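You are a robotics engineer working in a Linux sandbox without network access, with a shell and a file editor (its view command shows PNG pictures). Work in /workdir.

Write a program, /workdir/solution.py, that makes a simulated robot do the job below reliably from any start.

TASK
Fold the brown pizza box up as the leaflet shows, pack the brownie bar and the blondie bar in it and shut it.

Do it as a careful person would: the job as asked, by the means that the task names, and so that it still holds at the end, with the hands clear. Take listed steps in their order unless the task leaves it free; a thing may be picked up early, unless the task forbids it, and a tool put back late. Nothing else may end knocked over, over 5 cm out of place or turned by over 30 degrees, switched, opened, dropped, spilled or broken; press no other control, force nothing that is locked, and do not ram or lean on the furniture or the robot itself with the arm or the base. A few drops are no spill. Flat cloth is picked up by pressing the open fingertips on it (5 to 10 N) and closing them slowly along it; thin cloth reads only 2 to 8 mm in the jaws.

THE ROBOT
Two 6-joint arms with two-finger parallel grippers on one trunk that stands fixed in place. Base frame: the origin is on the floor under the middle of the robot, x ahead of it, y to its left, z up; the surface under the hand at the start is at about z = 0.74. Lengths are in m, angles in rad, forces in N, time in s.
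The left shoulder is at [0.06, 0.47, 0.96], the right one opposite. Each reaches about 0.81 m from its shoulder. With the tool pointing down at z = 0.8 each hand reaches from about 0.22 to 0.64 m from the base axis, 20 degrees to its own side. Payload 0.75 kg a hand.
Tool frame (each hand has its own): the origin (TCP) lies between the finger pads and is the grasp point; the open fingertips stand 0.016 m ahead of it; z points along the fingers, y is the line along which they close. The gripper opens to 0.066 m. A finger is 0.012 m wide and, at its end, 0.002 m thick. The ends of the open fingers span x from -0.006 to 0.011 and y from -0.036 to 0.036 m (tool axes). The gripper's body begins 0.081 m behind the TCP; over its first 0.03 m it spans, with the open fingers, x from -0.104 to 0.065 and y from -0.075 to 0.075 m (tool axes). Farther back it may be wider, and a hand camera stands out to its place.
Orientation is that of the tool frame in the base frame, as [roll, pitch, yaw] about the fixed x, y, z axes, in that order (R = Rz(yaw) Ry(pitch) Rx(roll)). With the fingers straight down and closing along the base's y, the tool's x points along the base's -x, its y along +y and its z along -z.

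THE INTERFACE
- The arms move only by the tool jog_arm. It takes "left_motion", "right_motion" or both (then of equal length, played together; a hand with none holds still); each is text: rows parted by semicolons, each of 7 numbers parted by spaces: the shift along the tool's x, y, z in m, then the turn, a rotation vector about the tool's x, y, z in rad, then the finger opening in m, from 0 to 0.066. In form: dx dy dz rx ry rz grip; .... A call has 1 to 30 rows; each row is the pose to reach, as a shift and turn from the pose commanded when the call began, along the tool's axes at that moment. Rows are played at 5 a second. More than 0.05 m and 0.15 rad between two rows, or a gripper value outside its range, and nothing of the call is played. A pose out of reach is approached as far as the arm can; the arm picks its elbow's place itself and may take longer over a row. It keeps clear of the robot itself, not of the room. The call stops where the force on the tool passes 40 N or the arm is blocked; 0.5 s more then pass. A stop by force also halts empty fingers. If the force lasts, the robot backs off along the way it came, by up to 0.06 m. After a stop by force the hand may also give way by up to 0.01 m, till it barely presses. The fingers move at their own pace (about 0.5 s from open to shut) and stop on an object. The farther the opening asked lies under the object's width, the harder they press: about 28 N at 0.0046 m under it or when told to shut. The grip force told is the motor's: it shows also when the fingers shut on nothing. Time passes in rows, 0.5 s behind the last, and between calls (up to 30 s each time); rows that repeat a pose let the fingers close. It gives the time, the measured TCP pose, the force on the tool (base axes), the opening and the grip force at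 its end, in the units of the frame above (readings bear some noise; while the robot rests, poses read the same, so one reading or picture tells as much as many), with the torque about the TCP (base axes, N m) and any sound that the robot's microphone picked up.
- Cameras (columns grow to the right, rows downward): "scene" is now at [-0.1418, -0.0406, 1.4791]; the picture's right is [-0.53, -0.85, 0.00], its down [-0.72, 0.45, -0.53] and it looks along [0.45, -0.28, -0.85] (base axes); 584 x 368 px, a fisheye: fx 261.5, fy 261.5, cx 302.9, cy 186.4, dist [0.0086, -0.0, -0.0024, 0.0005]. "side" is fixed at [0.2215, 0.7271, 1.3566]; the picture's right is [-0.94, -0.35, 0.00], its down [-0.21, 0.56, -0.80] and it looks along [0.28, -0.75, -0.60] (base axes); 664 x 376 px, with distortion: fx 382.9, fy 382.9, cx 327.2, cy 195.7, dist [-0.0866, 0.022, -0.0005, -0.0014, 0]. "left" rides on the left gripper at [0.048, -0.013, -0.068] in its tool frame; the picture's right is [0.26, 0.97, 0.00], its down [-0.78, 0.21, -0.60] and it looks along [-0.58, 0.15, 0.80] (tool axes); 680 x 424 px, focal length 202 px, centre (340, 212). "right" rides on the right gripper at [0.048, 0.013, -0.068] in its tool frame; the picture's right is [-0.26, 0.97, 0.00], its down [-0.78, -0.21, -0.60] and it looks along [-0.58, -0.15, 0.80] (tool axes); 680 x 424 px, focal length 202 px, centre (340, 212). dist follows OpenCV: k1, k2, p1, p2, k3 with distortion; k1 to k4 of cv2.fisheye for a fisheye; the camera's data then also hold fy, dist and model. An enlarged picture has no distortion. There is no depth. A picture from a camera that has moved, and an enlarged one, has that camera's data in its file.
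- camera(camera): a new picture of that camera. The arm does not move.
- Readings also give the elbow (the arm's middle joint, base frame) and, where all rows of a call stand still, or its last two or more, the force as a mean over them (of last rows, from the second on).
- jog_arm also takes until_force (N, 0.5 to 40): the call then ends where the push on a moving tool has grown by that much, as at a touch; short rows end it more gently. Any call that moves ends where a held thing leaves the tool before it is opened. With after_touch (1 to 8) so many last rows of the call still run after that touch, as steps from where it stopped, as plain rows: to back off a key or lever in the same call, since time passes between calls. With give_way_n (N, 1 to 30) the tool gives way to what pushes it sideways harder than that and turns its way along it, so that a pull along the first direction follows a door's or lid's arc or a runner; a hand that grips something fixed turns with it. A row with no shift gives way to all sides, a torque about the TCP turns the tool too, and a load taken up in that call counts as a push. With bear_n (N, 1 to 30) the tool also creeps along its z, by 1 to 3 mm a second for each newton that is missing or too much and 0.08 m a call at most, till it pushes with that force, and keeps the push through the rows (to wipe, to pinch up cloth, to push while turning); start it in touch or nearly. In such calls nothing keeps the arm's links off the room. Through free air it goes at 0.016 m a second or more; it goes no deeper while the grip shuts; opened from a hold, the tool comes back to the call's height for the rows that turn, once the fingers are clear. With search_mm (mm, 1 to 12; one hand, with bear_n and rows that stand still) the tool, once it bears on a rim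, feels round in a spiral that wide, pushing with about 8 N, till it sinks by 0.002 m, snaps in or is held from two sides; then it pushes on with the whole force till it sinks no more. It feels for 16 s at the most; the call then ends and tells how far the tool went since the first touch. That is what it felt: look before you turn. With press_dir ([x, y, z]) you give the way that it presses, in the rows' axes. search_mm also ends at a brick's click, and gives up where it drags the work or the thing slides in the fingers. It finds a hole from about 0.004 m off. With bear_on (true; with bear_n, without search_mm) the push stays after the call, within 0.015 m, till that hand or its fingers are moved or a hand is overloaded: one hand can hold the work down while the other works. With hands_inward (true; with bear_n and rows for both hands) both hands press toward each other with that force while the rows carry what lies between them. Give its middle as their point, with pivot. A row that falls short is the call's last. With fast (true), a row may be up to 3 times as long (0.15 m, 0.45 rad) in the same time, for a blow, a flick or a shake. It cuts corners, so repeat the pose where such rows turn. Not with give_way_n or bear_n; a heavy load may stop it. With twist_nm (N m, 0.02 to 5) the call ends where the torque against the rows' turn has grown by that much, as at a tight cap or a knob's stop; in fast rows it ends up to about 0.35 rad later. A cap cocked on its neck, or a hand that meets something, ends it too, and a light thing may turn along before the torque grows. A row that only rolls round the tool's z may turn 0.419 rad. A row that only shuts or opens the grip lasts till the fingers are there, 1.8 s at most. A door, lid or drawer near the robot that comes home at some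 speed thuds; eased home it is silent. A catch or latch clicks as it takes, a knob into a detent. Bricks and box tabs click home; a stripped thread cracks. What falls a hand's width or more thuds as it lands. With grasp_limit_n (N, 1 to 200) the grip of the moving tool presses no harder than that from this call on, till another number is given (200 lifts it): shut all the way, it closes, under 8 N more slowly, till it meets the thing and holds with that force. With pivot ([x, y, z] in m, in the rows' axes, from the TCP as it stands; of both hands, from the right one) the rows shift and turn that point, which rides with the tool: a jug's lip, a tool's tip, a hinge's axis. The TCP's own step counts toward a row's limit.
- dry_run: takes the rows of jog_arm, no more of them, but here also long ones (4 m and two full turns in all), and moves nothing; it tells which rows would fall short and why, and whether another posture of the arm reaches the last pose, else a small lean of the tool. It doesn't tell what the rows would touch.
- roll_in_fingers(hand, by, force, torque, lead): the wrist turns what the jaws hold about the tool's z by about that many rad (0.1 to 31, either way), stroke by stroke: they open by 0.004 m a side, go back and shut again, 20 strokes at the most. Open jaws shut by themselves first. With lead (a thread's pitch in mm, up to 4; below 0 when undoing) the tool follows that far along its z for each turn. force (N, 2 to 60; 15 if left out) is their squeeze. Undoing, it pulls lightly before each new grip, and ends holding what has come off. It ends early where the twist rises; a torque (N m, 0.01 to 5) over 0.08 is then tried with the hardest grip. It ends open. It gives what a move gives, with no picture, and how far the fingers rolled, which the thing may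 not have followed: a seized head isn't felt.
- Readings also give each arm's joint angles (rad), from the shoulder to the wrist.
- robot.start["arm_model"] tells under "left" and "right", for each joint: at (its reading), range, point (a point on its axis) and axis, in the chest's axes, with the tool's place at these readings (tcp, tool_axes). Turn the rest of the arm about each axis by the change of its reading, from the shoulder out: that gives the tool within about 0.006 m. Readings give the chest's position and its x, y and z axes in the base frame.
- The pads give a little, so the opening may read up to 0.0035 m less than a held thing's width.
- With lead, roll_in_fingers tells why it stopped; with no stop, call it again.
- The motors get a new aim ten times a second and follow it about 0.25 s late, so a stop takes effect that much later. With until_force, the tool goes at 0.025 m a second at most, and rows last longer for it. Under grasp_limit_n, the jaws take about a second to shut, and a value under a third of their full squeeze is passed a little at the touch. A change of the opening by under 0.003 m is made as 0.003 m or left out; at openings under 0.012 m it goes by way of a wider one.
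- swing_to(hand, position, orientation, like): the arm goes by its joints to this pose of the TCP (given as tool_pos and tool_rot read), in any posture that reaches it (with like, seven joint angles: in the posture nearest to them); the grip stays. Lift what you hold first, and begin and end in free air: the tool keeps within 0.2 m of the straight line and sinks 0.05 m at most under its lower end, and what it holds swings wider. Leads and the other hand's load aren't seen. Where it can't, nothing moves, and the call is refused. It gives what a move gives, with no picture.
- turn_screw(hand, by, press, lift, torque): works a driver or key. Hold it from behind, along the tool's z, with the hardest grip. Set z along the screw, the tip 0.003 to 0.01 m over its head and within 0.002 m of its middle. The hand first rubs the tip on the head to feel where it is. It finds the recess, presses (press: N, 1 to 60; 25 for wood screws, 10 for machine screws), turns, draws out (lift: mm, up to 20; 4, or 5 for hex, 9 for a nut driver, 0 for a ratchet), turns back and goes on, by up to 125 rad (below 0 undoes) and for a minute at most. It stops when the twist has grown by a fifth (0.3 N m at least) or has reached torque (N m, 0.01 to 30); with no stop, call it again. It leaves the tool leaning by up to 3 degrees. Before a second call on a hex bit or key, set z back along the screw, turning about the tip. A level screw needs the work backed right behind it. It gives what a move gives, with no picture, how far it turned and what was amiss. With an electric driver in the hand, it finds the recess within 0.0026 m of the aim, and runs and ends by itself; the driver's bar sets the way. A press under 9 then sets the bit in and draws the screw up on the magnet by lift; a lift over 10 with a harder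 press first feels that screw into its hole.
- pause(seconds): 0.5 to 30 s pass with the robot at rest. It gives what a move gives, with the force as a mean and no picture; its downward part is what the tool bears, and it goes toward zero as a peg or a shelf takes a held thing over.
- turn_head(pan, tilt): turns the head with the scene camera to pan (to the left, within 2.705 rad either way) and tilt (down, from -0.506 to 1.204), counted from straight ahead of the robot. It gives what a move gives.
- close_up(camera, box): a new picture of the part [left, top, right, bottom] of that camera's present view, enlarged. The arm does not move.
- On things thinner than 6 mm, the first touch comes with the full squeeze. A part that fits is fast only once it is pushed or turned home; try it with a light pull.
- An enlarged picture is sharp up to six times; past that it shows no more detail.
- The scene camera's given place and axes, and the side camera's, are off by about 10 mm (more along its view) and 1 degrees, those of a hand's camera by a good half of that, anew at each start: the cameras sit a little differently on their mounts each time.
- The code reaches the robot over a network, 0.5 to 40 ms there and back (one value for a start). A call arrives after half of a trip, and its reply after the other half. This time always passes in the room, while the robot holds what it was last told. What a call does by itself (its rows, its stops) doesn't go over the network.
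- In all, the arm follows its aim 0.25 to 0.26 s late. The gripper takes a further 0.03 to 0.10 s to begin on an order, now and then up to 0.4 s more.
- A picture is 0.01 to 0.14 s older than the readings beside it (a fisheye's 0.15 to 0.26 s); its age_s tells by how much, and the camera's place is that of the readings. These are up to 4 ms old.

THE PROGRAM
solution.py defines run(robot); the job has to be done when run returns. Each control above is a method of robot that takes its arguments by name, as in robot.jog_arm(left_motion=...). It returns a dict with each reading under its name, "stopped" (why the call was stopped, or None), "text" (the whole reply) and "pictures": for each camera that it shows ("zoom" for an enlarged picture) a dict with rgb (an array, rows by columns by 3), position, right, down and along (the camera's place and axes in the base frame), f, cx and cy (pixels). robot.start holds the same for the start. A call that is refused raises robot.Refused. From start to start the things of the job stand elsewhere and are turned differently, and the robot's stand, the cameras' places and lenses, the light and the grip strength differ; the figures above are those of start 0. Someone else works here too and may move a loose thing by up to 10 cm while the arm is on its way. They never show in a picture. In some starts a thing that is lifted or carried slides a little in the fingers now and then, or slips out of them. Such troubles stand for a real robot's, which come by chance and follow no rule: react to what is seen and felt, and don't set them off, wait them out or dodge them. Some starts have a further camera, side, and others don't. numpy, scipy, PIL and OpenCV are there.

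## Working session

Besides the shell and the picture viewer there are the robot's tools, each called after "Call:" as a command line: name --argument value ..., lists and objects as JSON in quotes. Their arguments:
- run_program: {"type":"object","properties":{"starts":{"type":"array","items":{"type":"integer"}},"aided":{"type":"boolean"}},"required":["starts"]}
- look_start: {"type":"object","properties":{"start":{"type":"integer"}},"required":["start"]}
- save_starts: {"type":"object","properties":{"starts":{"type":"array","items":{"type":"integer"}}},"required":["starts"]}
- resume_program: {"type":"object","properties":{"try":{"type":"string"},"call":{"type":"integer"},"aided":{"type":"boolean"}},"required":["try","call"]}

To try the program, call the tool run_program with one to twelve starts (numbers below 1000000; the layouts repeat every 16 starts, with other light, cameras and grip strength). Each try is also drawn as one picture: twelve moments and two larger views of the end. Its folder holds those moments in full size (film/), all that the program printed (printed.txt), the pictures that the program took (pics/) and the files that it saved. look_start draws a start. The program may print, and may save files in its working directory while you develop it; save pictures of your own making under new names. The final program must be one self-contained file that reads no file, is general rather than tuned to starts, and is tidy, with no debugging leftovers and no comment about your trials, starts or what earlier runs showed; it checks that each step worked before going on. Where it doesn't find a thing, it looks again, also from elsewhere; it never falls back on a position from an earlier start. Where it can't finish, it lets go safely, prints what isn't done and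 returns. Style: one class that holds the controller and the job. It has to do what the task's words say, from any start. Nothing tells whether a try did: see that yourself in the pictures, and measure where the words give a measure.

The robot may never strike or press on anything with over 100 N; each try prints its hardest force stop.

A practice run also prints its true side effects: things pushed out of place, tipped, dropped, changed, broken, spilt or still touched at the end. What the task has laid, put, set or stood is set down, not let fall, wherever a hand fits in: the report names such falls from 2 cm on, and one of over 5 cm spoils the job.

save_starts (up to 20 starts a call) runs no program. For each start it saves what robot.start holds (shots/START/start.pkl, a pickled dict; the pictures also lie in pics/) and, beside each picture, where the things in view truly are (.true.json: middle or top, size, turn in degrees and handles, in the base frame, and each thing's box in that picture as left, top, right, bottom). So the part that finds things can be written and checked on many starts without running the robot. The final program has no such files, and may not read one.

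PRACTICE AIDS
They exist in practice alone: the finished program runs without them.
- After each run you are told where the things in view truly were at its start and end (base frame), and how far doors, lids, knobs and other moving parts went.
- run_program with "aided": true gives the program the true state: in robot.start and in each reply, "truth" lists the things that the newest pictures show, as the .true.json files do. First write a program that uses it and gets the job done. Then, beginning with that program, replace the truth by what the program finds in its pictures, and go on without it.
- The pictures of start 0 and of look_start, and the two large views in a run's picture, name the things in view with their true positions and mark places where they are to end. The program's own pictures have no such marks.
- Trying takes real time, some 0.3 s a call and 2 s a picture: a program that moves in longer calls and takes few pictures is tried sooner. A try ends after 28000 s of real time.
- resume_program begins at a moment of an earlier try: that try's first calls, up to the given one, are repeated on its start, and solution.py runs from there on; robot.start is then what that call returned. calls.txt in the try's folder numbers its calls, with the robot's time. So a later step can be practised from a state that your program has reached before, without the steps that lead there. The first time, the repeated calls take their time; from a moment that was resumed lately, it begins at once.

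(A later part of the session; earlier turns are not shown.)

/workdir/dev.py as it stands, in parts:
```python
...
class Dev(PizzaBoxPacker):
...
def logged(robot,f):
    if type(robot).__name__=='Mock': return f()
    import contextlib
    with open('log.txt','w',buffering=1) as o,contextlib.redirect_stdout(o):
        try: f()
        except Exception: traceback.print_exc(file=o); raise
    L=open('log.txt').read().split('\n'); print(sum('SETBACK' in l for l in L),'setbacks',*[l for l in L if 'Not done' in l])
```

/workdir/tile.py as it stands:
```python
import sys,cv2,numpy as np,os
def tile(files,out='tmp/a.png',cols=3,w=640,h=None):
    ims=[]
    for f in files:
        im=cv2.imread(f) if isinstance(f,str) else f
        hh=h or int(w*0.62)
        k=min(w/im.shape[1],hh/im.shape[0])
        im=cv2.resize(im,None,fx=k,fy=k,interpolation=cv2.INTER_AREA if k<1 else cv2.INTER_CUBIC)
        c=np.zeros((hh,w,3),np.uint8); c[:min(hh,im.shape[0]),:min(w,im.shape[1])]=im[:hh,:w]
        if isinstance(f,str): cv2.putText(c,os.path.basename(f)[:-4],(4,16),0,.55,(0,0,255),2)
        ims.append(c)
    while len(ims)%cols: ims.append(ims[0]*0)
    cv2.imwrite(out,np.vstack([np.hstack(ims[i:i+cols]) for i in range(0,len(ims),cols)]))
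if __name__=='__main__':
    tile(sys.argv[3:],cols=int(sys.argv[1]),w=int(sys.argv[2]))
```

```bash
cd /workdir && ls runs/078_start129/pics | grep png | awk -F_ '$1>=340' | tr '\n' ' '; sed -n '350,420p' runs/078_start129/calls.txt | awk '{printf "%s:%s:%s ", $1,$2,$4}'; P=runs/078_start129/pics; python3 tile.py 3 620 $P/204_right.png $P/200_left.png $P/275_right.png $P/279_right.png $P/360_right.png $P/357_left.png
```

```text
342_left.png 343_zoom.png 345_left.png 346_zoom.png 351_left.png 352_zoom.png 355_zoom.png 357_left.png 360_right.png 362_zoom.png 371_zoom.png 373_left.png 376_right.png 378_zoom.png 387_zoom.png 389_left.png 392_right.png 394_zoom.png 403_scene.png 405_zoom.png 407_left.png 410_right.png 412_zoom.png 414_zoom.png 416_left.png 419_right.png 421_zoom.png 430_zoom.png 432_left.png 435_right.png 437_zoom.png 441_scene.png 445_scene.png 447_right.png 449_right.png 460_right.png 461_zoom.png 462_right.png 467_scene.png 470_right.png 473_right.png 485_right.png 486_zoom.png 487_right.png 507_zoom.png 509_left.png 513_right.png 515_zoom.png 524_scene.png 526_zoom.png 528_left.png 531_right.png 533_zoom.png 541_zoom.png 543_right.png 545_zoom.png 555_scene.png 557_zoom.png 559_left.png 562_right.png 564_zoom.png 573_scene.png 575_zoom.png 577_left.png 580_right.png 582_zoom.png 591_scene.png 593_zoom.png 595_left.png 598_right.png 600_zoom.png 350:771.9:jog_arm 351:772.8:jog_arm 352:773.9:turn_head 353:775.0:pause 354:775.0:camera 355:776.2:jog_arm 356:776.2:close_up 357:780.8:jog_arm 358:780.8:camera 359:783.9:jog_arm 360:787.2:jog_arm 361:787.2:camera 362:790.4:jog_arm 363:790.4:close_up 364:794.8:jog_arm 365:794.8:close_up 366:799.0:jog_arm 367:799.0:camera 368:802.1:jog_arm 369:805.5:jog_arm 370:805.5:camera 371:808.6:jog_arm 372:808.6:close_up 373:815.0:jog_arm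 374:815.7:jog_arm 375:817.5:jog_arm 376:819.2:jog_arm 377:819.9:jog_arm 378:820.6:jog_arm 379:826.2:jog_arm 380:826.2:close_up 381:830.6:jog_arm 382:830.7:camera 383:834.0:jog_arm 384:837.1:jog_arm 385:837.2:camera 386:840.1:jog_arm 387:840.1:close_up 388:843.7:jog_arm 389:844.7:turn_head 390:845.9:pause 391:845.9:camera 392:846.9:jog_arm 393:847.9:turn_head 394:849.0:pause 395:849.0:camera 396:851.4:jog_arm 397:851.4:camera 398:853.0:jog_arm 399:853.0:camera 400:854.7:jog_arm 401:855.4:jog_arm 402:858.6:jog_arm 403:859.9:jog_arm 404:864.8:jog_arm 405:866.2:jog_arm 406:868.3:jog_arm 407:870.2:jog_arm 408:871.0:jog_arm 409:872.9:jog_arm 410:872.9:camera 411:872.9:close_up 412:874.7:camera 413:879.7:jog_arm 414:880.6:jog_arm 415:881.6:turn_head 416:882.7:pause 417:882.7:camera 418:885.7:jog_arm 419:886.5:jog_arm 420:886.5:camera 
```

View /workdir/tmp/a.png

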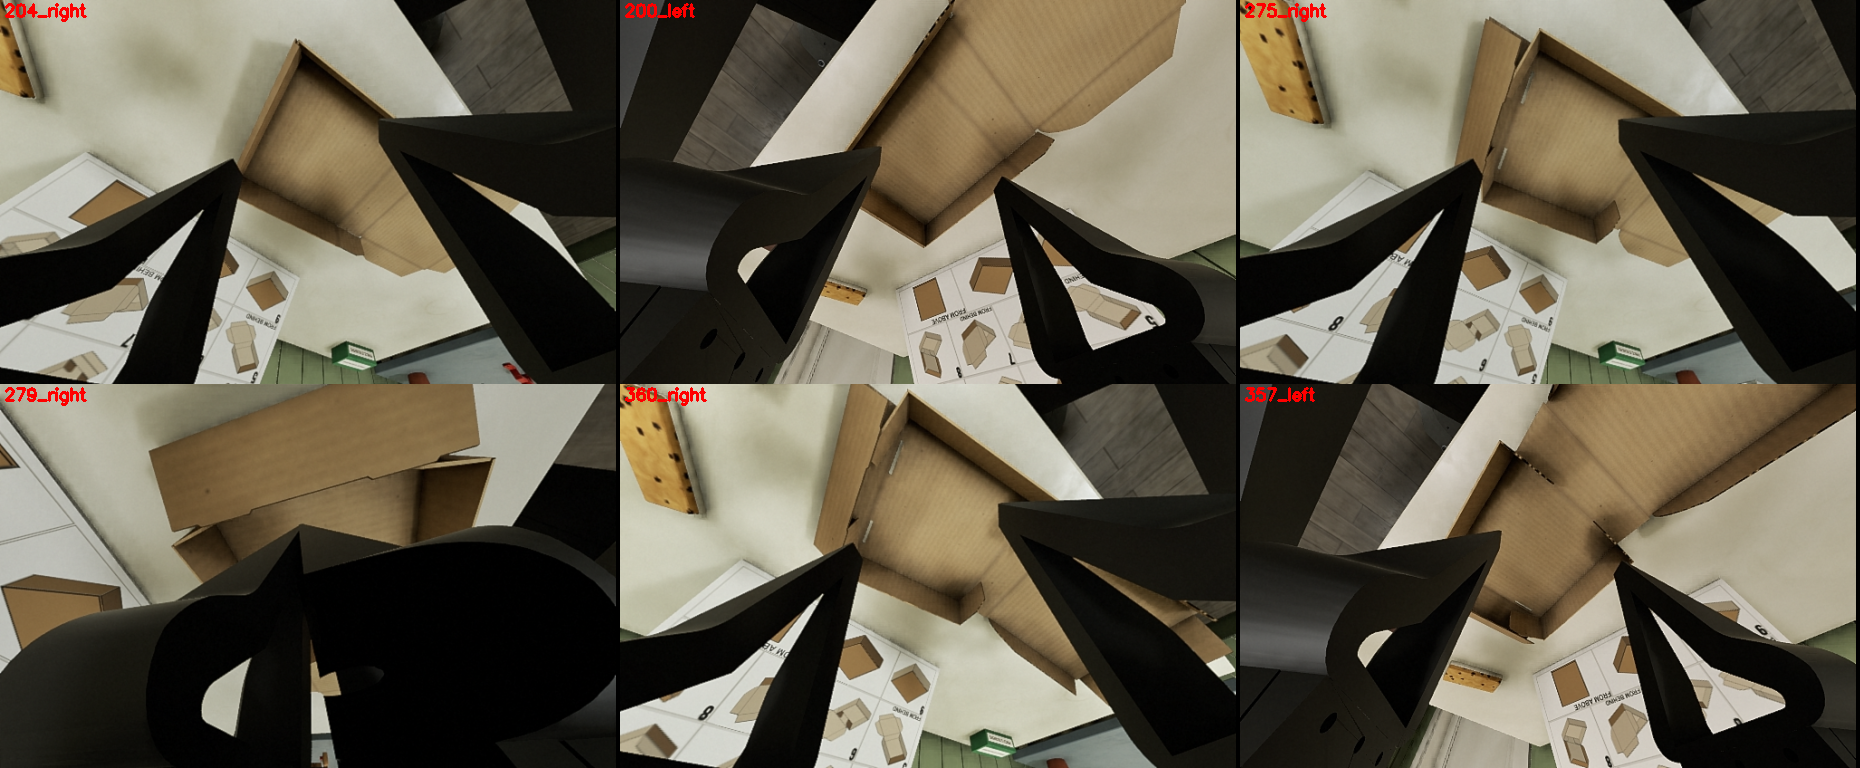

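```bash
cd /workdir && sed -n '170,262p' runs/078_start129/calls.txt | awk '{printf "%s:%s:%s ", $1,$2,$4}'; P=runs/078_start129/pics; python3 tile.py 3 620 $P/214_zoom.png $P/220_zoom.png $P/237_zoom.png $P/242_right.png $P/253_zoom.png $P/260_zoom.png; cat > solution.py <<'E'
import sys; sys.path.insert(0,'/workdir')
from dev import *
def run(robot):
    logged(robot,lambda:Dev(robot).run())
E
```

```text
170:347.3:jog_arm 171:347.3:close_up 172:353.7:jog_arm 173:357.9:jog_arm 174:358.6:jog_arm 175:361.2:jog_arm 176:367.7:jog_arm 177:367.8:camera 178:367.8:close_up 179:375.1:jog_arm 180:376.6:jog_arm 181:381.1:pause 182:385.5:jog_arm 183:385.5:camera 184:385.5:close_up 185:389.9:jog_arm 186:393.5:jog_arm 187:395.8:jog_arm 188:396.9:jog_arm 189:399.6:jog_arm 190:400.3:jog_arm 191:403.3:jog_arm 192:404.0:jog_arm 193:407.6:jog_arm 194:408.5:jog_arm 195:409.5:turn_head 196:410.6:pause 197:410.6:camera 198:412.3:jog_arm 199:412.3:close_up 200:416.9:jog_arm 201:416.9:camera 202:420.1:jog_arm 203:423.4:jog_arm 204:423.4:camera 205:426.6:jog_arm 206:426.6:close_up 207:433.4:jog_arm 208:437.1:jog_arm 209:437.8:jog_arm 210:439.7:jog_arm 211:442.2:jog_arm 212:444.0:jog_arm 213:444.0:camera 214:444.0:close_up 215:451.4:jog_arm 216:453.0:jog_arm 217:457.5:pause 218:461.6:jog_arm 219:461.7:camera 220:461.7:close_up 221:465.9:jog_arm 222:470.3:jog_arm 223:471.2:jog_arm 224:472.9:jog_arm 225:475.3:jog_arm 226:476.0:jog_arm 227:476.7:jog_arm 228:482.1:jog_arm 229:482.1:close_up 230:485.7:jog_arm 231:485.7:camera 232:489.1:jog_arm 233:492.2:jog_arm 234:492.3:camera 235:495.2:jog_arm 236:495.2:close_up 237:499.6:jog_arm 238:499.6:camera 239:499.7:close_up 240:500.9:jog_arm 241:501.7:jog_arm 242:504.8:jog_arm 243:511.1:jog_arm 244:513.3:jog_arm 245:515.4:jog_arm 246:515.4:camera 247:515.5:close_up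 248:519.1:jog_arm 249:519.1:camera 250:519.2:close_up 251:521.0:jog_arm 252:522.5:jog_arm 253:529.1:jog_arm 254:530.0:jog_arm 255:534.7:jog_arm 256:534.7:camera 257:534.7:close_up 258:539.5:jog_arm 259:543.2:jog_arm 260:549.9:jog_arm 261:552.0:jog_arm 262:556.5:pause 
```

View /workdir/tmp/a.png

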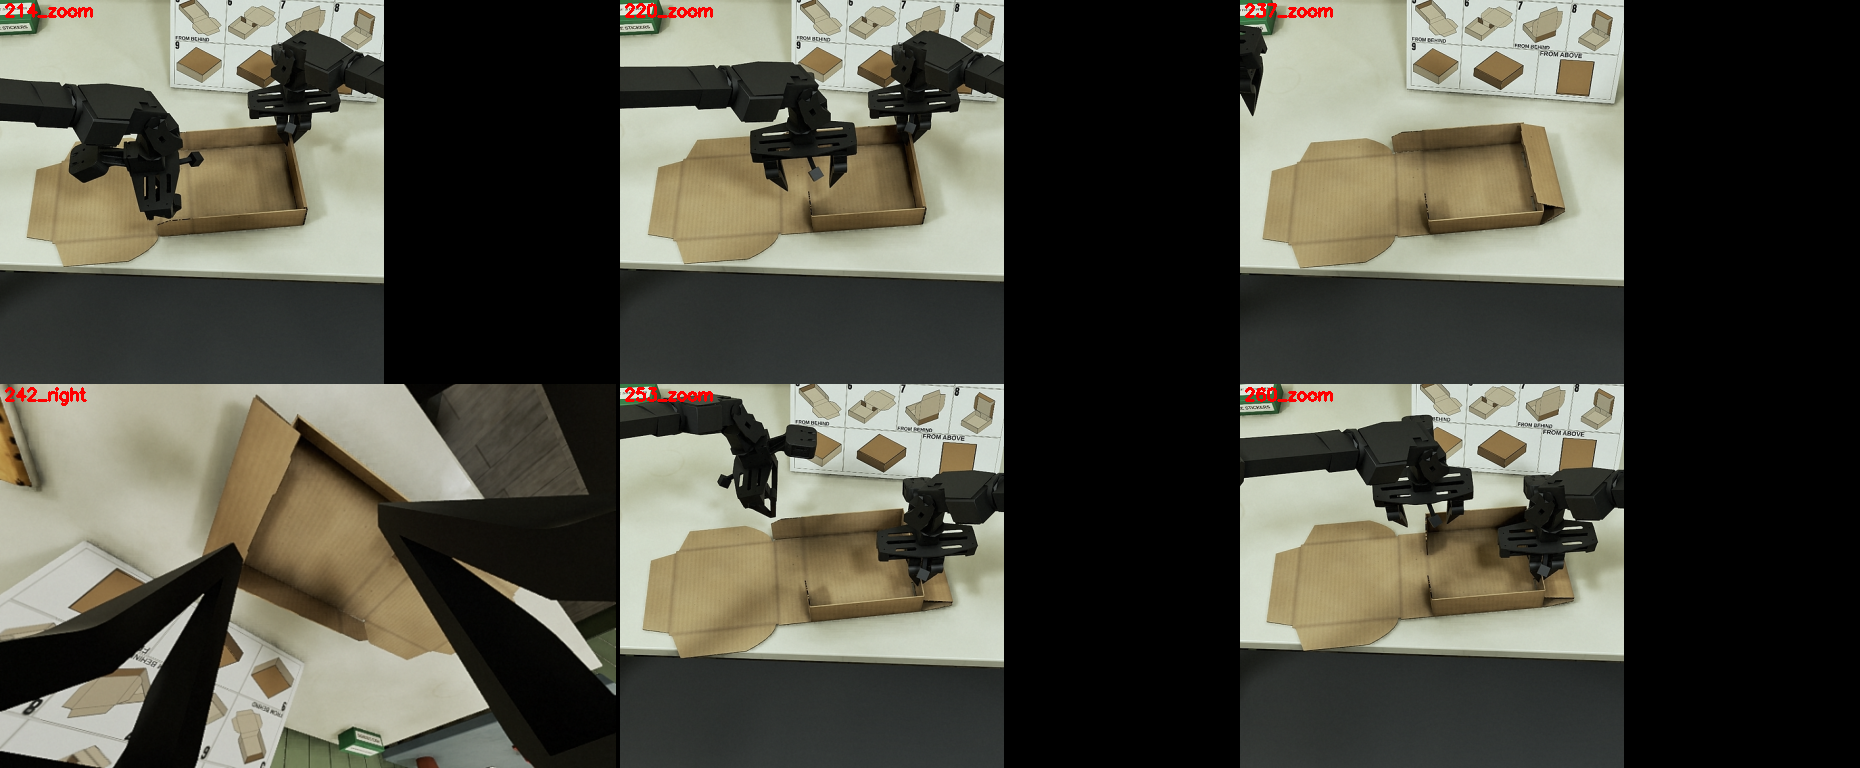

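Call:
run_program --starts '[129,139,140,141,142,143]' --aided true

```text
start 129: the program ran to its end; ended at 833 s after 393 calls; force stops 0; side effects: none; picture: runs/079_start129/film.png
truly, at the start (base frame, m): brown pizza box middle [0.434, 0.038, 0.741], turned 12.0 degrees; brownie bar middle [0.328, -0.312, 0.75], turned 1.0 degrees; brown pizza box inside top [0.434, 0.039, 0.742], turned 12.0 degrees; blondie bar middle [0.521, -0.363, 0.75], turned 18.0 degrees; brown pizza box left side middle [0.319, 0.014, 0.741], turned to 0.0 degrees (shut 90.0, open 0.0); brown pizza box left back ear middle [0.295, 0.131, 0.741], turned to 0.0 degrees (shut 90.0, open 0.0); brown pizza box left front ear middle [0.345, -0.105, 0.741], turned to -0.0 degrees (shut 90.0, open 0.0); brown pizza box back wall middle [0.409, 0.156, 0.741], turned to -0.0 degrees (shut 90.0, open 0.0); brown pizza box front wall middle [0.459, -0.08, 0.741], turned to -0.0 degrees (shut 90.0, open 0.0); brown pizza box wall top middle [0.465, -0.108, 0.741], turned to -0.0 degrees (shut 90.0, open 0.0); brown pizza box inner wall middle [0.471, -0.135, 0.741], turned to -0.0 degrees (shut 90.0, open 0.0); brown pizza box left lid wing middle [0.278, 0.252, 0.741], turned to 0.0 degrees (shut 90.0, open 0.0); brown pizza box right side middle [0.548, 0.063, 0.741], turned to 0.0 degrees (shut 90.0, open 0.0); brown pizza box lid middle [0.384, 0.271, 0.741], turned to 0.0 degrees (shut 90.0, open 0.0); brown pizza box right back ear middle [0.523, 0.18, 0.741], turned to 0.0 degrees (shut 90.0, open 0.0); brown pizza box right front ear middle [0.573, -0.056, 0.741], turned to -0.0 degrees (shut 90.0, open 0.0)
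truly, at the end (base frame, m): brown pizza box middle [0.417, -0.04, 0.741], turned 8.0 degrees; brownie bar middle [0.411, 0.001, 0.752], turned 9.0 degrees; brown pizza box inside top [0.417, -0.039, 0.742], turned 8.0 degrees; blondie bar middle [0.416, -0.068, 0.752], turned 9.0 degrees; brown pizza box wall top middle [0.431, -0.132, 0.793], turned to 86.6 degrees (shut 90.0, open 0.0); brown pizza box left front ear middle [0.369, -0.14, 0.767], turned to 89.6 degrees (shut 90.0, open 0.0); brown pizza box front wall middle [0.431, -0.134, 0.767], turned to 89.5 degrees (shut 90.0, open 0.0); brown pizza box inner wall middle [0.43, -0.129, 0.768], turned to 92.6 degrees (shut 90.0, open 0.0); brown pizza box lid flap middle [0.43, -0.126, 0.766], turned to 89.0 degrees (shut 90.0, open 0.0); brown pizza box right front ear middle [0.492, -0.122, 0.767], turned to 89.6 degrees (shut 90.0, open 0.0); brown pizza box left lid wing middle [0.331, -0.053, 0.769], turned to 91.3 degrees (shut 90.0, open 0.0); brown pizza box left side middle [0.327, -0.053, 0.767], turned to 89.3 degrees (shut 90.0, open 0.0); brown pizza box back wall middle [0.404, 0.053, 0.767], turned to 90.3 degrees (shut 90.0, open 0.0); brown pizza box left back ear middle [0.341, 0.042, 0.767], turned to 89.8 degrees (shut 90.0, open 0.0); brown pizza box lid middle [0.417, -0.037, 0.79], turned to 91.3 degrees (shut 90.0, open 0.0); brown pizza box right back ear middle [0.467, 0.061, 0.767], turned to 89.8 degrees (shut 90.0, open 0.0)
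truly, parts that move: brown pizza box left side turns from 90 (shut) to 0 (open) degrees: 0 at the start, 0 to 142.9 on the way, 89.3 at the end; brown pizza box left back ear turns from 90 (shut) to 0 (open) degrees: 0 at the start, -9.5 to 149.8 on the way, 89.8 at the end; brown pizza box left front ear turns from 90 (shut) to 0 (open) degrees: -0 at the start, -9.4 to 135 on the way, 89.6 at the end; brown pizza box back wall turns from 90 (shut) to 0 (open) degrees: -0 at the start, -0.3 to 90.5 on the way, 90.3 at the end; brown pizza box front wall turns from 90 (shut) to 0 (open) degrees: -0 at the start, -0.2 to 92.7 on the way, 89.5 at the end; brown pizza box wall top turns from 90 (shut) to 0 (open) degrees: -0 at the start, -0 to 88.7 on the way, 86.6 at the end; brown pizza box inner wall turns from 90 (shut) to 0 (open) degrees: -0 at the start, -0 to 132.7 on the way, 92.6 at the end; brown pizza box left lid wing turns from 90 (shut) to 0 (open) degrees: 0 at the start, 0 to 153 on the way, 91.3 at the end
0 setbacks

start 139: the program ran to its end; ended at 977 s after 462 calls; force stops 0; side effects: none; picture: runs/079_start139/film.png
truly, at the start (base frame, m): brown pizza box middle [0.37, 0.022, 0.741], turned -6.0 degrees; brownie bar middle [0.351, -0.347, 0.75], turned -5.0 degrees; brown pizza box inside top [0.37, 0.023, 0.742], turned -6.0 degrees; blondie bar middle [0.547, -0.322, 0.75], turned 31.0 degrees; brown pizza box front wall middle [0.357, -0.098, 0.741], turned to -0.0 degrees (shut 90.0, open 0.0); brown pizza box left side middle [0.253, 0.035, 0.741], turned to 0.0 degrees (shut 90.0, open 0.0); brown pizza box wall top middle [0.354, -0.126, 0.741], turned to -0.0 degrees (shut 90.0, open 0.0);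 brown pizza box right side middle [0.486, 0.009, 0.741], turned to 0.0 degrees (shut 90.0, open 0.0); brown pizza box back wall middle [0.383, 0.142, 0.741], turned to -0.0 degrees (shut 90.0, open 0.0); brown pizza box left front ear middle [0.241, -0.086, 0.741], turned to -0.0 degrees (shut 90.0, open 0.0); brown pizza box inner wall middle [0.351, -0.154, 0.741], turned to -0.0 degrees (shut 90.0, open 0.0); brown pizza box right front ear middle [0.473, -0.111, 0.741], turned to -0.0 degrees (shut 90.0, open 0.0); brown pizza box left back ear middle [0.267, 0.154, 0.741], turned to 0.0 degrees (shut 90.0, open 0.0); brown pizza box right back ear middle [0.499, 0.129, 0.741], turned to 0.0 degrees (shut 90.0, open 0.0); brown pizza box lid middle [0.395, 0.258, 0.741], turned to 0.0 degrees (shut 90.0, open 0.0); brown pizza box left lid wing middle [0.288, 0.274, 0.741], turned to 0.0 degrees (shut 90.0, open 0.0)
truly, at the end (base frame, m): brown pizza box middle [0.411, -0.04, 0.741], turned 9.0 degrees; brownie bar middle [0.409, 0.003, 0.752], turned 9.0 degrees; brown pizza box inside top [0.411, -0.039, 0.742], turned 9.0 degrees; blondie bar middle [0.419, -0.071, 0.752], turned 8.0 degrees; brown pizza box left front ear middle [0.364, -0.141, 0.767], turned to 89.6 degrees (shut 90.0, open 0.0); brown pizza box wall top middle [0.425, -0.132, 0.793], turned to 86.9 degrees (shut 90.0, open 0.0); brown pizza box front wall middle [0.426, -0.134, 0.767], turned to 89.5 degrees (shut 90.0, open 0.0); brown pizza box inner wall middle [0.425, -0.129, 0.768], turned to 92.3 degrees (shut 90.0, open 0.0); brown pizza box lid flap middle [0.425, -0.127, 0.768], turned to 89.8 degrees (shut 90.0, open 0.0); brown pizza box right front ear middle [0.487, -0.122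, 0.767], turned to 89.6 degrees (shut 90.0, open 0.0); brown pizza box left lid wing middle [0.325, -0.054, 0.771], turned to 91.0 degrees (shut 90.0, open 0.0); brown pizza box left side middle [0.321, -0.055, 0.767], turned to 89.2 degrees (shut 90.0, open 0.0); brown pizza box lid middle [0.411, -0.037, 0.792], turned to 90.5 degrees (shut 90.0, open 0.0); brown pizza box back wall middle [0.396, 0.053, 0.767], turned to 90.3 degrees (shut 90.0, open 0.0); brown pizza box left back ear middle [0.334, 0.041, 0.767], turned to 89.8 degrees (shut 90.0, open 0.0); brown pizza box right back ear middle [0.46, 0.061, 0.767], turned to 89.8 degrees (shut 90.0, open 0.0)
truly, parts that move: brown pizza box front wall turns from 90 (shut) to 0 (open) degrees: -0 at the start, -0.1 to 92 on the way, 89.5 at the end; brown pizza box left side turns from 90 (shut) to 0 (open) degrees: 0 at the start, 0 to 143.2 on the way, 89.2 at the end; brown pizza box wall top turns from 90 (shut) to 0 (open) degrees: -0 at the start, -1.4 to 90.4 on the way, 86.9 at the end; brown pizza box right side turns from 90 (shut) to 0 (open) degrees: 0 at the start, 0 to 142.7 on the way, 89.2 at the end; brown pizza box back wall turns from 90 (shut) to 0 (open) degrees: -0 at the start, -0.5 to 90.5 on the way, 90.3 at the end; brown pizza box left front ear turns from 90 (shut) to 0 (open) degrees: -0 at the start, -6.4 to 134.1 on the way, 89.6 at the end; brown pizza box inner wall turns from 90 (shut) to 0 (open) degrees: -0 at the start, -0 to 131.4 on the way, 92.3 at the end; brown pizza box right front ear turns from 90 (shut) to 0 (open) degrees: -0 at the start, -10.2 to 136.6 on the way, 89.6 at the end
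1 setbacks

start 140: the program ran to its end; ended at 843 s after 402 calls; force stops 0; side effects: none; picture: runs/079_start140/film.png
truly, at the start (base frame, m): brown pizza box middle [0.38, 0.007, 0.741], turned 20.0 degrees; brownie bar middle [0.341, -0.297, 0.75], turned 18.0 degrees; brown pizza box inside top [0.379, 0.008, 0.742], turned 20.0 degrees; blondie bar middle [0.564, -0.325, 0.75], turned -41.0 degrees; brown pizza box left back ear middle [0.229, 0.08, 0.741], turned to 0.0 degrees (shut 90.0, open 0.0); brown pizza box left side middle [0.269, -0.033, 0.741], turned to 0.0 degrees (shut 90.0, open 0.0); brown pizza box back wall middle [0.339, 0.12, 0.741], turned to -0.0 degrees (shut 90.0, open 0.0); brown pizza box left lid wing middle [0.196, 0.198, 0.741], turned to 0.0 degrees (shut 90.0, open 0.0); brown pizza box inner wall middle [0.439, -0.16, 0.741], turned to -0.0 degrees (shut 90.0, open 0.0); brown pizza box lid middle [0.3, 0.23, 0.741], turned to 0.0 degrees (shut 90.0, open 0.0); brown pizza box left front ear middle [0.311, -0.147, 0.741], turned to -0.0 degrees (shut 90.0, open 0.0); brown pizza box right back ear middle [0.449, 0.159, 0.741], turned to 0.0 degrees (shut 90.0, open 0.0); brown pizza box front wall middle [0.42, -0.107, 0.741], turned to -0.0 degrees (shut 90.0, open 0.0); brown pizza box right side middle [0.49, 0.046, 0.741], turned to 0.0 degrees (shut 90.0, open 0.0); brown pizza box wall top middle [0.43, -0.134, 0.741], turned to -0.0 degrees (shut 90.0, open 0.0); brown pizza box right lid wing middle [0.4, 0.271, 0.741], turned to 0.0 degrees (shut 90.0, open 0.0)
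truly, at the end (base frame, m): brown pizza box middle [0.409, -0.042, 0.741], turned 10.0 degrees; brownie bar middle [0.412, 0.002, 0.752], turned 10.0 degrees; brown pizza box inside top [0.409, -0.041, 0.742], turned 10.0 degrees; blondie bar middle [0.415, -0.073, 0.752], turned 9.0 degrees; brown pizza box wall top middle [0.425, -0.133, 0.793], turned to 86.7 degrees (shut 90.0, open 0.0); brown pizza box left front ear middle [0.364, -0.144, 0.767], turned to 89.6 degrees (shut 90.0, open 0.0); brown pizza box front wall middle [0.425, -0.136, 0.767], turned to 89.5 degrees (shut 90.0, open 0.0); brown pizza box inner wall middle [0.424, -0.131, 0.768], turned to 92.5 degrees (shut 90.0, open 0.0); brown pizza box lid flap middle [0.424, -0.128, 0.767], turned to 89.4 degrees (shut 90.0, open 0.0); brown pizza box right front ear middle [0.486, -0.123, 0.767], turned to 89.6 degrees (shut 90.0, open 0.0); brown pizza box left lid wing middle [0.323, -0.057, 0.77], turned to 90.8 degrees (shut 90.0, open 0.0); brown pizza box left side middle [0.319, -0.057, 0.767], turned to 89.4 degrees (shut 90.0, open 0.0); brown pizza box lid middle [0.409, -0.039, 0.791], turned to 90.9 degrees (shut 90.0, open 0.0); brown pizza box back wall middle [0.394, 0.051, 0.767], turned to 90.3 degrees (shut 90.0, open 0.0); brown pizza box left back ear middle [0.331, 0.038, 0.767], turned to 89.8 degrees (shut 90.0, open 0.0); brown pizza box right lid wing middle [0.495, -0.028, 0.77], turned to 91.2 degrees (shut 90.0, open 0.0)
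truly, parts that move: brown pizza box left back ear turns from 90 (shut) to 0 (open) degrees: 0 at the start, -9.3 to 149.3 on the way, 89.8 at the end; brown pizza box left side turns from 90 (shut) to 0 (open) degrees: 0 at the start, 0 to 142.3 on the way, 89.4 at the end; brown pizza box back wall turns from 90 (shut) to 0 (open) degrees: -0 at the start, -0.3 to 90.5 on the way, 90.3 at the end; brown pizza box left lid wing turns from 90 (shut) to 0 (open) degrees: 0 at the start, 0 to 152.2 on the way, 90.8 at the end; brown pizza box inner wall turns from 90 (shut) to 0 (open) degrees: -0 at the start, -0 to 130.3 on the way, 92.5 at the end; brown pizza box lid turns from 90 (shut) to 0 (open) degrees: 0 at the start, -6.1 to 90.9 on the way, 90.9 at the end; brown pizza box left front ear turns from 90 (shut) to 0 (open) degrees: -0 at the start, -9.4 to 134.2 on the way, 89.6 at the end; brown pizza box right back ear turns from 90 (shut) to 0 (open) degrees: 0 at the start, -19.7 to 151.1 on the way, 89.8 at the end
0 setbacks

start 141: the program ran to its end; ended at 832 s after 394 calls; force stops 0; side effects: none; picture: runs/079_start141/film.png
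truly, at the start (base frame, m): brown pizza box middle [0.4, 0.031, 0.741], turned -12.0 degrees; brownie bar middle [0.351, -0.344, 0.75], turned -17.0 degrees; brown pizza box inside top [0.401, 0.032, 0.742], turned -12.0 degrees; blondie bar middle [0.551, -0.327, 0.75], turned -21.0 degrees; brown pizza box left side middle [0.286, 0.056, 0.741], turned to 0.0 degrees (shut 90.0, open 0.0); brown pizza box back wall middle [0.426, 0.149, 0.741], turned to -0.0 degrees (shut 90.0, open 0.0); brown pizza box front wall middle [0.375, -0.087, 0.741], turned to -0.0 degrees (shut 90.0, open 0.0); brown pizza box left back ear middle [0.312, 0.173, 0.741], turned to 0.0 degrees (shut 90.0, open 0.0); brown pizza box left front ear middle [0.261, -0.063, 0.741], turned to -0.0 degrees (shut 90.0, open 0.0); brown pizza box wall top middle [0.369, -0.115, 0.741], turned to -0.0 degrees (shut 90.0, open 0.0); brown pizza box inner wall middle [0.363, -0.142, 0.741], turned to -0.0 degrees (shut 90.0, open 0.0); brown pizza box right side middle [0.515, 0.006, 0.741], turned to 0.0 degrees (shut 90.0, open 0.0); brown pizza box right back ear middle [0.54, 0.123, 0.741], turned to 0.0 degrees (shut 90.0, open 0.0); brown pizza box right front ear middle [0.489, -0.112, 0.741], turned to -0.0 degrees (shut 90.0, open 0.0); brown pizza box lid middle [0.451, 0.263, 0.741], turned to 0.0 degrees (shut 90.0, open 0.0); brown pizza box left lid wing middle [0.346, 0.29, 0.741], turned to 0.0 degrees (shut 90.0, open 0.0)
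truly, at the end (base frame, m): brown pizza box middle [0.415, -0.049, 0.741], turned 9.0 degrees; brownie bar middle [0.416, -0.007, 0.752], turned 10.0 degrees; brown pizza box inside top [0.415, -0.047, 0.742], turned 9.0 degrees; blondie bar middle [0.428, -0.078, 0.752], turned 9.0 degrees; brown pizza box wall top middle [0.43, -0.14, 0.793], turned to 87.0 degrees (shut 90.0, open 0.0); brown pizza box left front ear middle [0.368, -0.15, 0.767], turned to 89.6 degrees (shut 90.0, open 0.0); brown pizza box front wall middle [0.43, -0.142, 0.767], turned to 89.5 degrees (shut 90.0, open 0.0); brown pizza box inner wall middle [0.429, -0.137, 0.768], turned to 92.2 degrees (shut 90.0, open 0.0); brown pizza box lid flap middle [0.429, -0.135, 0.768], turned to 89.5 degrees (shut 90.0, open 0.0); brown pizza box right front ear middle [0.491, -0.13, 0.767], turned to 89.6 degrees (shut 90.0, open 0.0); brown pizza box left lid wing middle [0.329, -0.063, 0.771], turned to 91.0 degrees (shut 90.0, open 0.0); brown pizza box left side middle [0.325, -0.063, 0.767], turned to 89.4 degrees (shut 90.0, open 0.0); brown pizza box lid middle [0.414, -0.045, 0.792], turned to 90.7 degrees (shut 90.0, open 0.0); brown pizza box back wall middle [0.4, 0.045, 0.767], turned to 90.1 degrees (shut 90.0, open 0.0); brown pizza box left back ear middle [0.337, 0.032, 0.767], turned to 89.6 degrees (shut 90.0, open 0.0); brown pizza box right back ear middle [0.463, 0.053, 0.767], turned to 89.6 degrees (shut 90.0, open 0.0)
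truly, parts that move: brown pizza box left side turns from 90 (shut) to 0 (open) degrees: 0 at the start, 0 to 142.9 on the way, 89.4 at the end; brown pizza box back wall turns from 90 (shut) to 0 (open) degrees: -0 at the start, -0.5 to 90.5 on the way, 90.1 at the end; brown pizza box front wall turns from 90 (shut) to 0 (open) degrees: -0 at the start, -0.1 to 90.5 on the way, 89.5 at the end; brown pizza box left back ear turns from 90 (shut) to 0 (open) degrees: 0 at the start, -10.6 to 149.2 on the way, 89.6 at the end; brown pizza box left front ear turns from 90 (shut) to 0 (open) degrees: -0 at the start, -10.7 to 134.4 on the way, 89.6 at the end; brown pizza box wall top turns from 90 (shut) to 0 (open) degrees: -0 at the start, -0 to 89.3 on the way, 87 at the end; brown pizza box inner wall turns from 90 (shut) to 0 (open) degrees: -0 at the start, -0 to 133.8 on the way, 92.2 at the end; brown pizza box right side turns from 90 (shut) to 0 (open) degrees: 0 at the start, 0 to 144.8 on the way, 89.2 at the end
0 setbacks

start 142: the program ran to its end; ended at 923 s after 450 calls; force stops 0; side effects: none; picture: runs/079_start142/film.png
truly, at the start (base frame, m): brown pizza box middle [0.31, 0.174, 0.741], turned 39.0 degrees; brownie bar middle [0.471, -0.059, 0.75], turned 56.0 degrees; brown pizza box inside top [0.31, 0.175, 0.742], turned 39.0 degrees; blondie bar middle [0.6, 0.16, 0.75], turned 66.0 degrees; leaflet middle [0.569, 0.463, 0.873], turned -43.0 degrees; brown pizza box left front ear middle [0.297, 0.006, 0.741], turned to -0.0 degrees (shut 90.0, open 0.0); brown pizza box inner wall middle [0.423, 0.037, 0.741], turned to -0.0 degrees (shut 90.0, open 0.0); brown pizza box wall top middle [0.405,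 0.058, 0.741], turned to -0.0 degrees (shut 90.0, open 0.0); brown pizza box front wall middle [0.387, 0.08, 0.741], turned to -0.0 degrees (shut 90.0, open 0.0); brown pizza box right side middle [0.401, 0.248, 0.741], turned to 0.0 degrees (shut 90.0, open 0.0); brown pizza box right back ear middle [0.325, 0.341, 0.741], turned to 0.0 degrees (shut 90.0, open 0.0); brown pizza box left side middle [0.22, 0.1, 0.741], turned to 0.0 degrees (shut 90.0, open 0.0); brown pizza box right front ear middle [0.478, 0.154, 0.741], turned to -0.0 degrees (shut 90.0, open 0.0); brown pizza box right lid wing middle [0.241, 0.429, 0.741], turned to 0.0 degrees (shut 90.0, open 0.0); brown pizza box back wall middle [0.234, 0.267, 0.741], turned to -0.0 degrees (shut 90.0, open 0.0); brown pizza box left back ear middle [0.144, 0.193, 0.741], turned to 0.0 degrees (shut 90.0, open 0.0)
truly, at the end (base frame, m): brown pizza box middle [0.41, -0.041, 0.741], turned 9.0 degrees; brownie bar middle [0.419, -0.07, 0.752], turned 9.0 degrees; brown pizza box inside top [0.409, -0.04, 0.742], turned 9.0 degrees; blondie bar middle [0.406, -0.003, 0.752], turned -171.0 degrees; brown pizza box left front ear middle [0.363, -0.142, 0.767], turned to 89.6 degrees (shut 90.0, open 0.0); brown pizza box wall top middle [0.425, -0.132, 0.793], turned to 86.3 degrees (shut 90.0, open 0.0); leaflet middle [0.569, 0.463, 0.873], turned -43.0 degrees; brown pizza box front wall middle [0.425, -0.135, 0.767], turned to 89.5 degrees (shut 90.0, open 0.0); brown pizza box inner wall middle [0.424, -0.129, 0.768], turned to 92.9 degrees (shut 90.0, open 0.0); brown pizza box lid flap middle [0.424, -0.127, 0.769], turned to 89.3 degrees (shut 90.0, open 0.0); brown pizza box right front ear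 middle [0.486, -0.122, 0.767], turned to 89.6 degrees (shut 90.0, open 0.0); brown pizza box left lid wing middle [0.324, -0.055, 0.771], turned to 91.5 degrees (shut 90.0, open 0.0); brown pizza box left side middle [0.319, -0.056, 0.767], turned to 89.4 degrees (shut 90.0, open 0.0); brown pizza box back wall middle [0.394, 0.052, 0.767], turned to 89.9 degrees (shut 90.0, open 0.0); brown pizza box left back ear middle [0.332, 0.04, 0.767], turned to 89.6 degrees (shut 90.0, open 0.0); brown pizza box lid middle [0.409, -0.037, 0.792], turned to 90.9 degrees (shut 90.0, open 0.0)
truly, parts that move: brown pizza box left front ear turns from 90 (shut) to 0 (open) degrees: -0 at the start, -5.4 to 134.9 on the way, 89.6 at the end; brown pizza box inner wall turns from 90 (shut) to 0 (open) degrees: -0 at the start, -0 to 128.8 on the way, 92.9 at the end; brown pizza box wall top turns from 90 (shut) to 0 (open) degrees: -0 at the start, -0 to 88.7 on the way, 86.3 at the end; brown pizza box front wall turns from 90 (shut) to 0 (open) degrees: -0 at the start, -0.1 to 90.5 on the way, 89.5 at the end; brown pizza box right side turns from 90 (shut) to 0 (open) degrees: 0 at the start, 0 to 140 on the way, 89.2 at the end; brown pizza box right back ear turns from 90 (shut) to 0 (open) degrees: 0 at the start, -4.7 to 151.6 on the way, 89.6 at the end; brown pizza box left side turns from 90 (shut) to 0 (open) degrees: 0 at the start, 0 to 142.3 on the way, 89.4 at the end; brown pizza box right front ear turns from 90 (shut) to 0 (open) degrees: -0 at the start, -4.7 to 134.3 on the way, 89.6 at the end
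0 setbacks

start 143: the program ran to its end; ended at 964 s after 522 calls; force stops 0; side effects: bake blondie broken; blondie bar was let fall 2 cm into its place; picture: runs/079_start143/film.png
truly, at the start (base frame, m): brown pizza box middle [0.461, 0.014, 0.741], turned 12.0 degrees; brownie bar middle [0.366, -0.29, 0.75], turned 5.0 degrees; brown pizza box inside top [0.46, 0.015, 0.742], turned 12.0 degrees; blondie bar middle [0.652, -0.264, 0.75], turned 9.0 degrees; brown pizza box left side middle [0.346, -0.011, 0.741], turned to 0.0 degrees (shut 90.0, open 0.0); brown pizza box left back ear middle [0.321, 0.106, 0.741], turned to 0.0 degrees (shut 90.0, open 0.0); brown pizza box left front ear middle [0.372, -0.13, 0.741], turned to -0.0 degrees (shut 90.0, open 0.0); brown pizza box back wall middle [0.435, 0.132, 0.741], turned to -0.0 degrees (shut 90.0, open 0.0); brown pizza box left lid wing middle [0.303, 0.227, 0.741], turned to 0.0 degrees (shut 90.0, open 0.0); brown pizza box inner wall middle [0.498, -0.159, 0.741], turned to -0.0 degrees (shut 90.0, open 0.0); brown pizza box wall top middle [0.492, -0.132, 0.741], turned to -0.0 degrees (shut 90.0, open 0.0); brown pizza box front wall middle [0.486, -0.104, 0.741], turned to -0.0 degrees (shut 90.0, open 0.0); brown pizza box lid middle [0.41, 0.246, 0.741], turned to 0.0 degrees (shut 90.0, open 0.0); brown pizza box right side middle [0.575, 0.039, 0.741], turned to 0.0 degrees (shut 90.0, open 0.0); brown pizza box right back ear middle [0.549, 0.156, 0.741], turned to 0.0 degrees (shut 90.0, open 0.0); brown pizza box right front ear middle [0.6, -0.08, 0.741], turned to -0.0 degrees (shut 90.0, open 0.0)
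truly, at the end (base frame, m): brown pizza box middle [0.42, -0.029, 0.741], turned 11.0 degrees; brownie bar middle [0.424, 0.007, 0.752], turned 12.0 degrees; brown pizza box inside top [0.42, -0.028, 0.742], turned 11.0 degrees; blondie bar middle [0.471, -0.151, 0.763], turned 11.0 degrees; brown pizza box lid flap middle [0.358, 0.301, 0.78], turned to 63.8 degrees (shut 90.0, open 0.0); brown pizza box left lid wing middle [0.29, 0.19, 0.775], turned to 90.8 degrees (shut 90.0, open 0.0); brown pizza box right lid wing middle [0.461, 0.222, 0.775], turned to 90.7 degrees (shut 90.0, open 0.0); brown pizza box lid middle [0.376, 0.204, 0.754], turned to -4.5 degrees (shut 90.0, open 0.0); brown pizza box left front ear middle [0.376, -0.132, 0.767], turned to 89.6 degrees (shut 90.0, open 0.0); brown pizza box wall top middle [0.437, -0.12, 0.793], turned to 79.2 degrees (shut 90.0, open 0.0); brown pizza box front wall middle [0.437, -0.122, 0.767], turned to 89.6 degrees (shut 90.0, open 0.0); brown pizza box inner wall middle [0.436, -0.117, 0.768], turned to 99.9 degrees (shut 90.0, open 0.0); brown pizza box back wall middle [0.398, 0.089, 0.745], turned to 8.0 degrees (shut 90.0, open 0.0); brown pizza box right front ear middle [0.498, -0.109, 0.767], turned to 89.6 degrees (shut 90.0, open 0.0); brown pizza box left back ear middle [0.34, 0.052, 0.767], turned to 85.4 degrees (shut 90.0, open 0.0); brown pizza box left side middle [0.33, -0.046, 0.767], turned to 89.1 degrees (shut 90.0, open 0.0)
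truly, parts that move: brown pizza box left side turns from 90 (shut) to 0 (open) degrees: 0 at the start, 0 to 140.6 on the way, 89.1 at the end; brown pizza box left back ear turns from 90 (shut) to 0 (open) degrees: 0 at the start, -5.9 to 149.3 on the way, 85.4 at the end; brown pizza box left front ear turns from 90 (shut) to 0 (open) degrees: -0 at the start, -5.9 to 134.6 on the way, 89.6 at the end; brown pizza box back wall turns from 90 (shut) to 0 (open) degrees: -0 at the start, -1.8 to 90.5 on the way, 8 at the end; brown pizza box left lid wing turns from 90 (shut) to 0 (open) degrees: 0 at the start, 0 to 152.5 on the way, 90.8 at the end; brown pizza box inner wall turns from 90 (shut) to 0 (open) degrees: -0 at the start, -0 to 132.9 on the way, 99.9 at the end; brown pizza box wall top turns from 90 (shut) to 0 (open) degrees: -0 at the start, -0 to 90.9 on the way, 79.2 at the end; brown pizza box front wall turns from 90 (shut) to 0 (open) degrees: -0 at the start, -0.2 to 91.5 on the way, 89.6 at the end
5 setbacks Not done (the blondie bar is nowhere to be seen): packing the bars, shutting the lid
```

```bash
cd /workdir; sed -n '/CHECKPOINT stage6/,$p' runs/079_start143/log.txt | cut -c1-170; grep -B12 -A2 ^SETBACK runs/079_start139/log.txt | cut -c1-150; echo; sed -n '/^pinch /,/CHECKPOINT stage4/p' runs/079_start129/log.txt | cut -c1-170
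```

```text
CHECKPOINT stage6 call 292 t 647.5 cpu 37
  fit#301 pack 842/923  dbox [-0.7 -7.6 -0.4] true-fit [ 4.6 -1.3 -0.3] 
blondie 0.96 [ 638. -260.   10.] back=27 lid=-3 flap=64 BOX [ 4.6 -1.3 -0.3]
   true-seen [14. -4. -1.]
brownie 0.83 [ 358. -288.    6.] 
brownie 0.83 [ 356.5 -289.5    4.5] 
   true-seen [ 9.5 -0.5  0.5]
brownie 0.83 [ 356.5 -291.     4.5] 
   true-seen [9.5 1.  0.5]
gripped 0.0403 3.1 err [-2.1  0.7 12. ] 
down err [ 3.5 -1.  12.5] 
  fit#328 move_bar 355/388  dbox [-2.  -0.9 -0.1] true-fit [ 6.6 -0.4 -0.2] NW:94/91
brownie 0.91 [411.    3.7   9. ]  BOX [ 6.5 -0.2 -0.2]
packed [10.8 41.2  0. ] -1 
blondie 0.97 [ 638. -260.   10.] 
   true-seen [14. -4. -1.]
blondie 0.93 [ 647. -260.    9.] 
blondie 0.78 [ 653. -260.    9.] 
gripped 0.0491 5.5 err [ 4.7  1.4 17.9] 
STOPPED 347 move_bar/pack_bar stopped in row 5 (right hand): the held thing left the tool; the commanded pose is now the
down err [ 4.2  3.6 16.5] top=86 inner=95 back=22 BOX [-35.5  69.8  -2. ]
  fit#354 move_bar 90/580 UNSURE dbox [ 3.9 -2.2  0.2] true-fit [-38.5  72.   -1.6] top:88/84 inner:92/95 back:14/15 lid:-21/-3 flap:58/64
SETBACK the box is not where it was back=15
box 0.76 [370.  44.   6.] back=10 lid=-5
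  fit#372 find_anew 877/951  dbox [ -2.7 -12.    2.6] true-fit [ 5.7 -1.  -0.1] top:88/84 inner:92/95 back:10/10 NW:95/91
  fit#381 pack 900/992  dbox [ 0.7 -0.3  0.1] true-fit [ 5.  -0.7 -0.1] top:88/84 inner:92/95 NW:96/91
MISS 382 note_miss/clamp right 17
MISS 383 note_miss/clamp right 15
lag [ 4.4 -8.2 -0. ] top=81 inner=100 back=8 BOX [-2.  14.   0.4]
lag [-0.5  1.5 -0. ]  BOX [5.  5.  0.4]
MISS 393 note_miss/look right 28
  fit#396 drag 872/959  dbox [-0.3  5.7  0.8] true-fit [ 5.3  0.3 -0.4] top:88/79 inner:92/100 NW:96/91
blondie 0.10 [330. -64. -66.]  BOX [ 5.3  0.3 -0.4]
blondie 0.06 [330. -60. -66.] 
blondie 0.07 [330. -88. -74.] 
SETBACK the blondie bar is nowhere to be seen 
box 0.74 [410.  -32.   14.8] 
  fit#424 find_anew 899/986  dbox [ 5.   3.5 -4. ] true-fit [ 5.  -0.5 -0.4] top:88/79 inner:92/100 NW:95/91
  fit#433 pack 870/944  dbox [0.3 0.1 0. ] true-fit [ 4.7 -0.6 -0.4] top:88/79 inner:92/100 NW:95/91
blondie 0.07 [326. -16. -74.] 
blondie 0.04 [ 442. -164.   30.] 
blondie 0.06 [330. -32. -78.] 
SETBACK the blondie bar is nowhere to be seen 
box 0.75 [410.  -32.   14.8] 
  fit#461 find_anew 891/970  dbox [ 4.8  3.4 -4. ] true-fit [ 5.2 -0.4 -0.4] top:88/79 inner:92/100 NW:95/91
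  fit#470 pack 871/965  dbox [0.8 0.1 0. ] true-fit [ 4.4 -0.5 -0.4] top:88/79 inner:92/100 NW:95/91
blondie 0.04 [330. -28. -66.] 
blondie 0.08 [ 342. -100.  -74.] 
blondie 0.05 [330. -24. -66.] 
SETBACK the blondie bar is nowhere to be seen 
box 0.74 [410.  -32.   14.8] 
  fit#498 find_anew 891/962  dbox [ 5.   3.4 -4. ] true-fit [ 5.  -0.4 -0.4] top:88/79 inner:92/100 NW:95/91
  fit#507 pack 859/951  dbox [ 0.4  0.  -0. ] true-fit [ 4.6 -0.4 -0.4] top:88/79 inner:92/100 NW:96/91
blondie 0.08 [330. -28.  86.] 
blondie 0.05 [330. -64.  74.] 
blondie 0.05 [330. -64.  86.] 
SETBACK the blondie bar is nowhere to be seen 
Not done (the blondie bar is nowhere to be seen): packing the bars, shutting the lid
  fit#139 pry 592/645  dbox [-1.2  0.  -0.2] true-fit [-1.5  5.2  0.3] top:-0/1 inner:35/28 FFE:82/78
front up [ -0.8 -93.7  73.2] front=77 top=7 inner=43 FS=78 FFE=86 NS=77 NFE=86 BOX [-2.   6.2  0.3]
  fit#145 raise_front 608/644  dbox [-0.1  1.9  0.2] true-fit [-1.9  4.3  0.1] front:42/40 inner:25/29 NS:78/77
roll 1 41 [ 53.7 -85.   56.8] front=86 top=12 inner=77 FS=81 FFE=92 NS=81 NFE=92 BOX [-1.4  4.4  0.1]
back front=49 top=2 inner=38 FFE=80 NFE=80
roll 2 33 [ 50.9 -84.1  48.6] front=86 top=10 inner=100 FS=84 FFE=89 NS=84 NFE=89
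roll 2 30 [ 49.5 -87.8  32.2] front=90 inner=131 FS=87 NS=87
STOPPED 153 sinks/roll_inner_wall stopped in row 7 (right hand): the held thing left the tool; the commanded pose is now the
roll 2 15 [ 50.9 -87.9  17.9] top=39 inner=126
pinch 5.1 [ 52.4 -92.2  17.5] top=53 BOX [0.6 4.4 0.6]
pressed 10.1 [-70.6 -85.9  36. ] inner=124 BOX [ 31.6  17.4 -15.5]
  fit#171 lock_front 334/1217 UNSURE dbox [25.1 19.9 -9.6] true-fit [ 7.6  0.6 -6.4] front:48/51 top:31/31 inner:75/73 FS:74/83 FFE:84/82 NS:89/83 NFE
SETBACK the box is not where it was front=51 top=31 inner=73 FS=83 FFE=82 NS=83 NFE=82 BOX [ 32.6  20.4 -16. ]
box 0.83 [426.   20.  -12.1] 
  fit#189 find_anew 1162/1173  dbox [-1.5 -4.4 -0.5] true-fit [-2.5  3.4  0.5] front:51/51 top:27/31 inner:74/73 FS:83/83 FFE:79/82 NS:84/83 NFE:78/82

pinch 5.0 [ 55.9 -92.5  15.4] top=54
SOUND 160 heard: click, click
pressed 6.2 [-60.1 -87.9  53.3] top=88 inner=93 FS=89 NS=89
  fit#171 lock_front 1092/1101  dbox [1.1 0.5 0.7] true-fit [ 7.  -1.5 -0.2] front:89/90 top:88/86 inner:92/93 FS:90/89 FFE:85/90 NS:90/89 NFE:82/90
CHECKPOINT stage3 call 171 t 347.1 cpu 23
  fit#178 hover 558/581  dbox [-2.2 -2.7  0.3] true-fit [ 8.2 -4.8  0.2] inner:92/95
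peak err [-1.   0.3 -1.2] top=86 inner=95 NBE=150 BOX [ 5.5 -1.4 -0.5]
  fit#184 pinch_fold 658/672  dbox [-2.6  1.2 -0. ] true-fit [ 7.1 -2.5  0.2] inner:92/95 NBE:87/87
  fit#192 hover 577/599  dbox [-3.5  0.3  0.7] true-fit [ 9.  -0.1  0.1] top:88/84 inner:92/96
peak err [6.2 3.9 2.5] top=84 inner=96 FBE=151 NBE=86 BOX [10.8  0.4 -0.5]
  fit#198 pinch_fold 524/537  dbox [ 3.5  2.3 -0.6] true-fit [ 7.3 -2.8  0.2] top:88/84 inner:92/96 FBE:86/88
CHECKPOINT stage4 call 199 t 423.0 cpu 25
```

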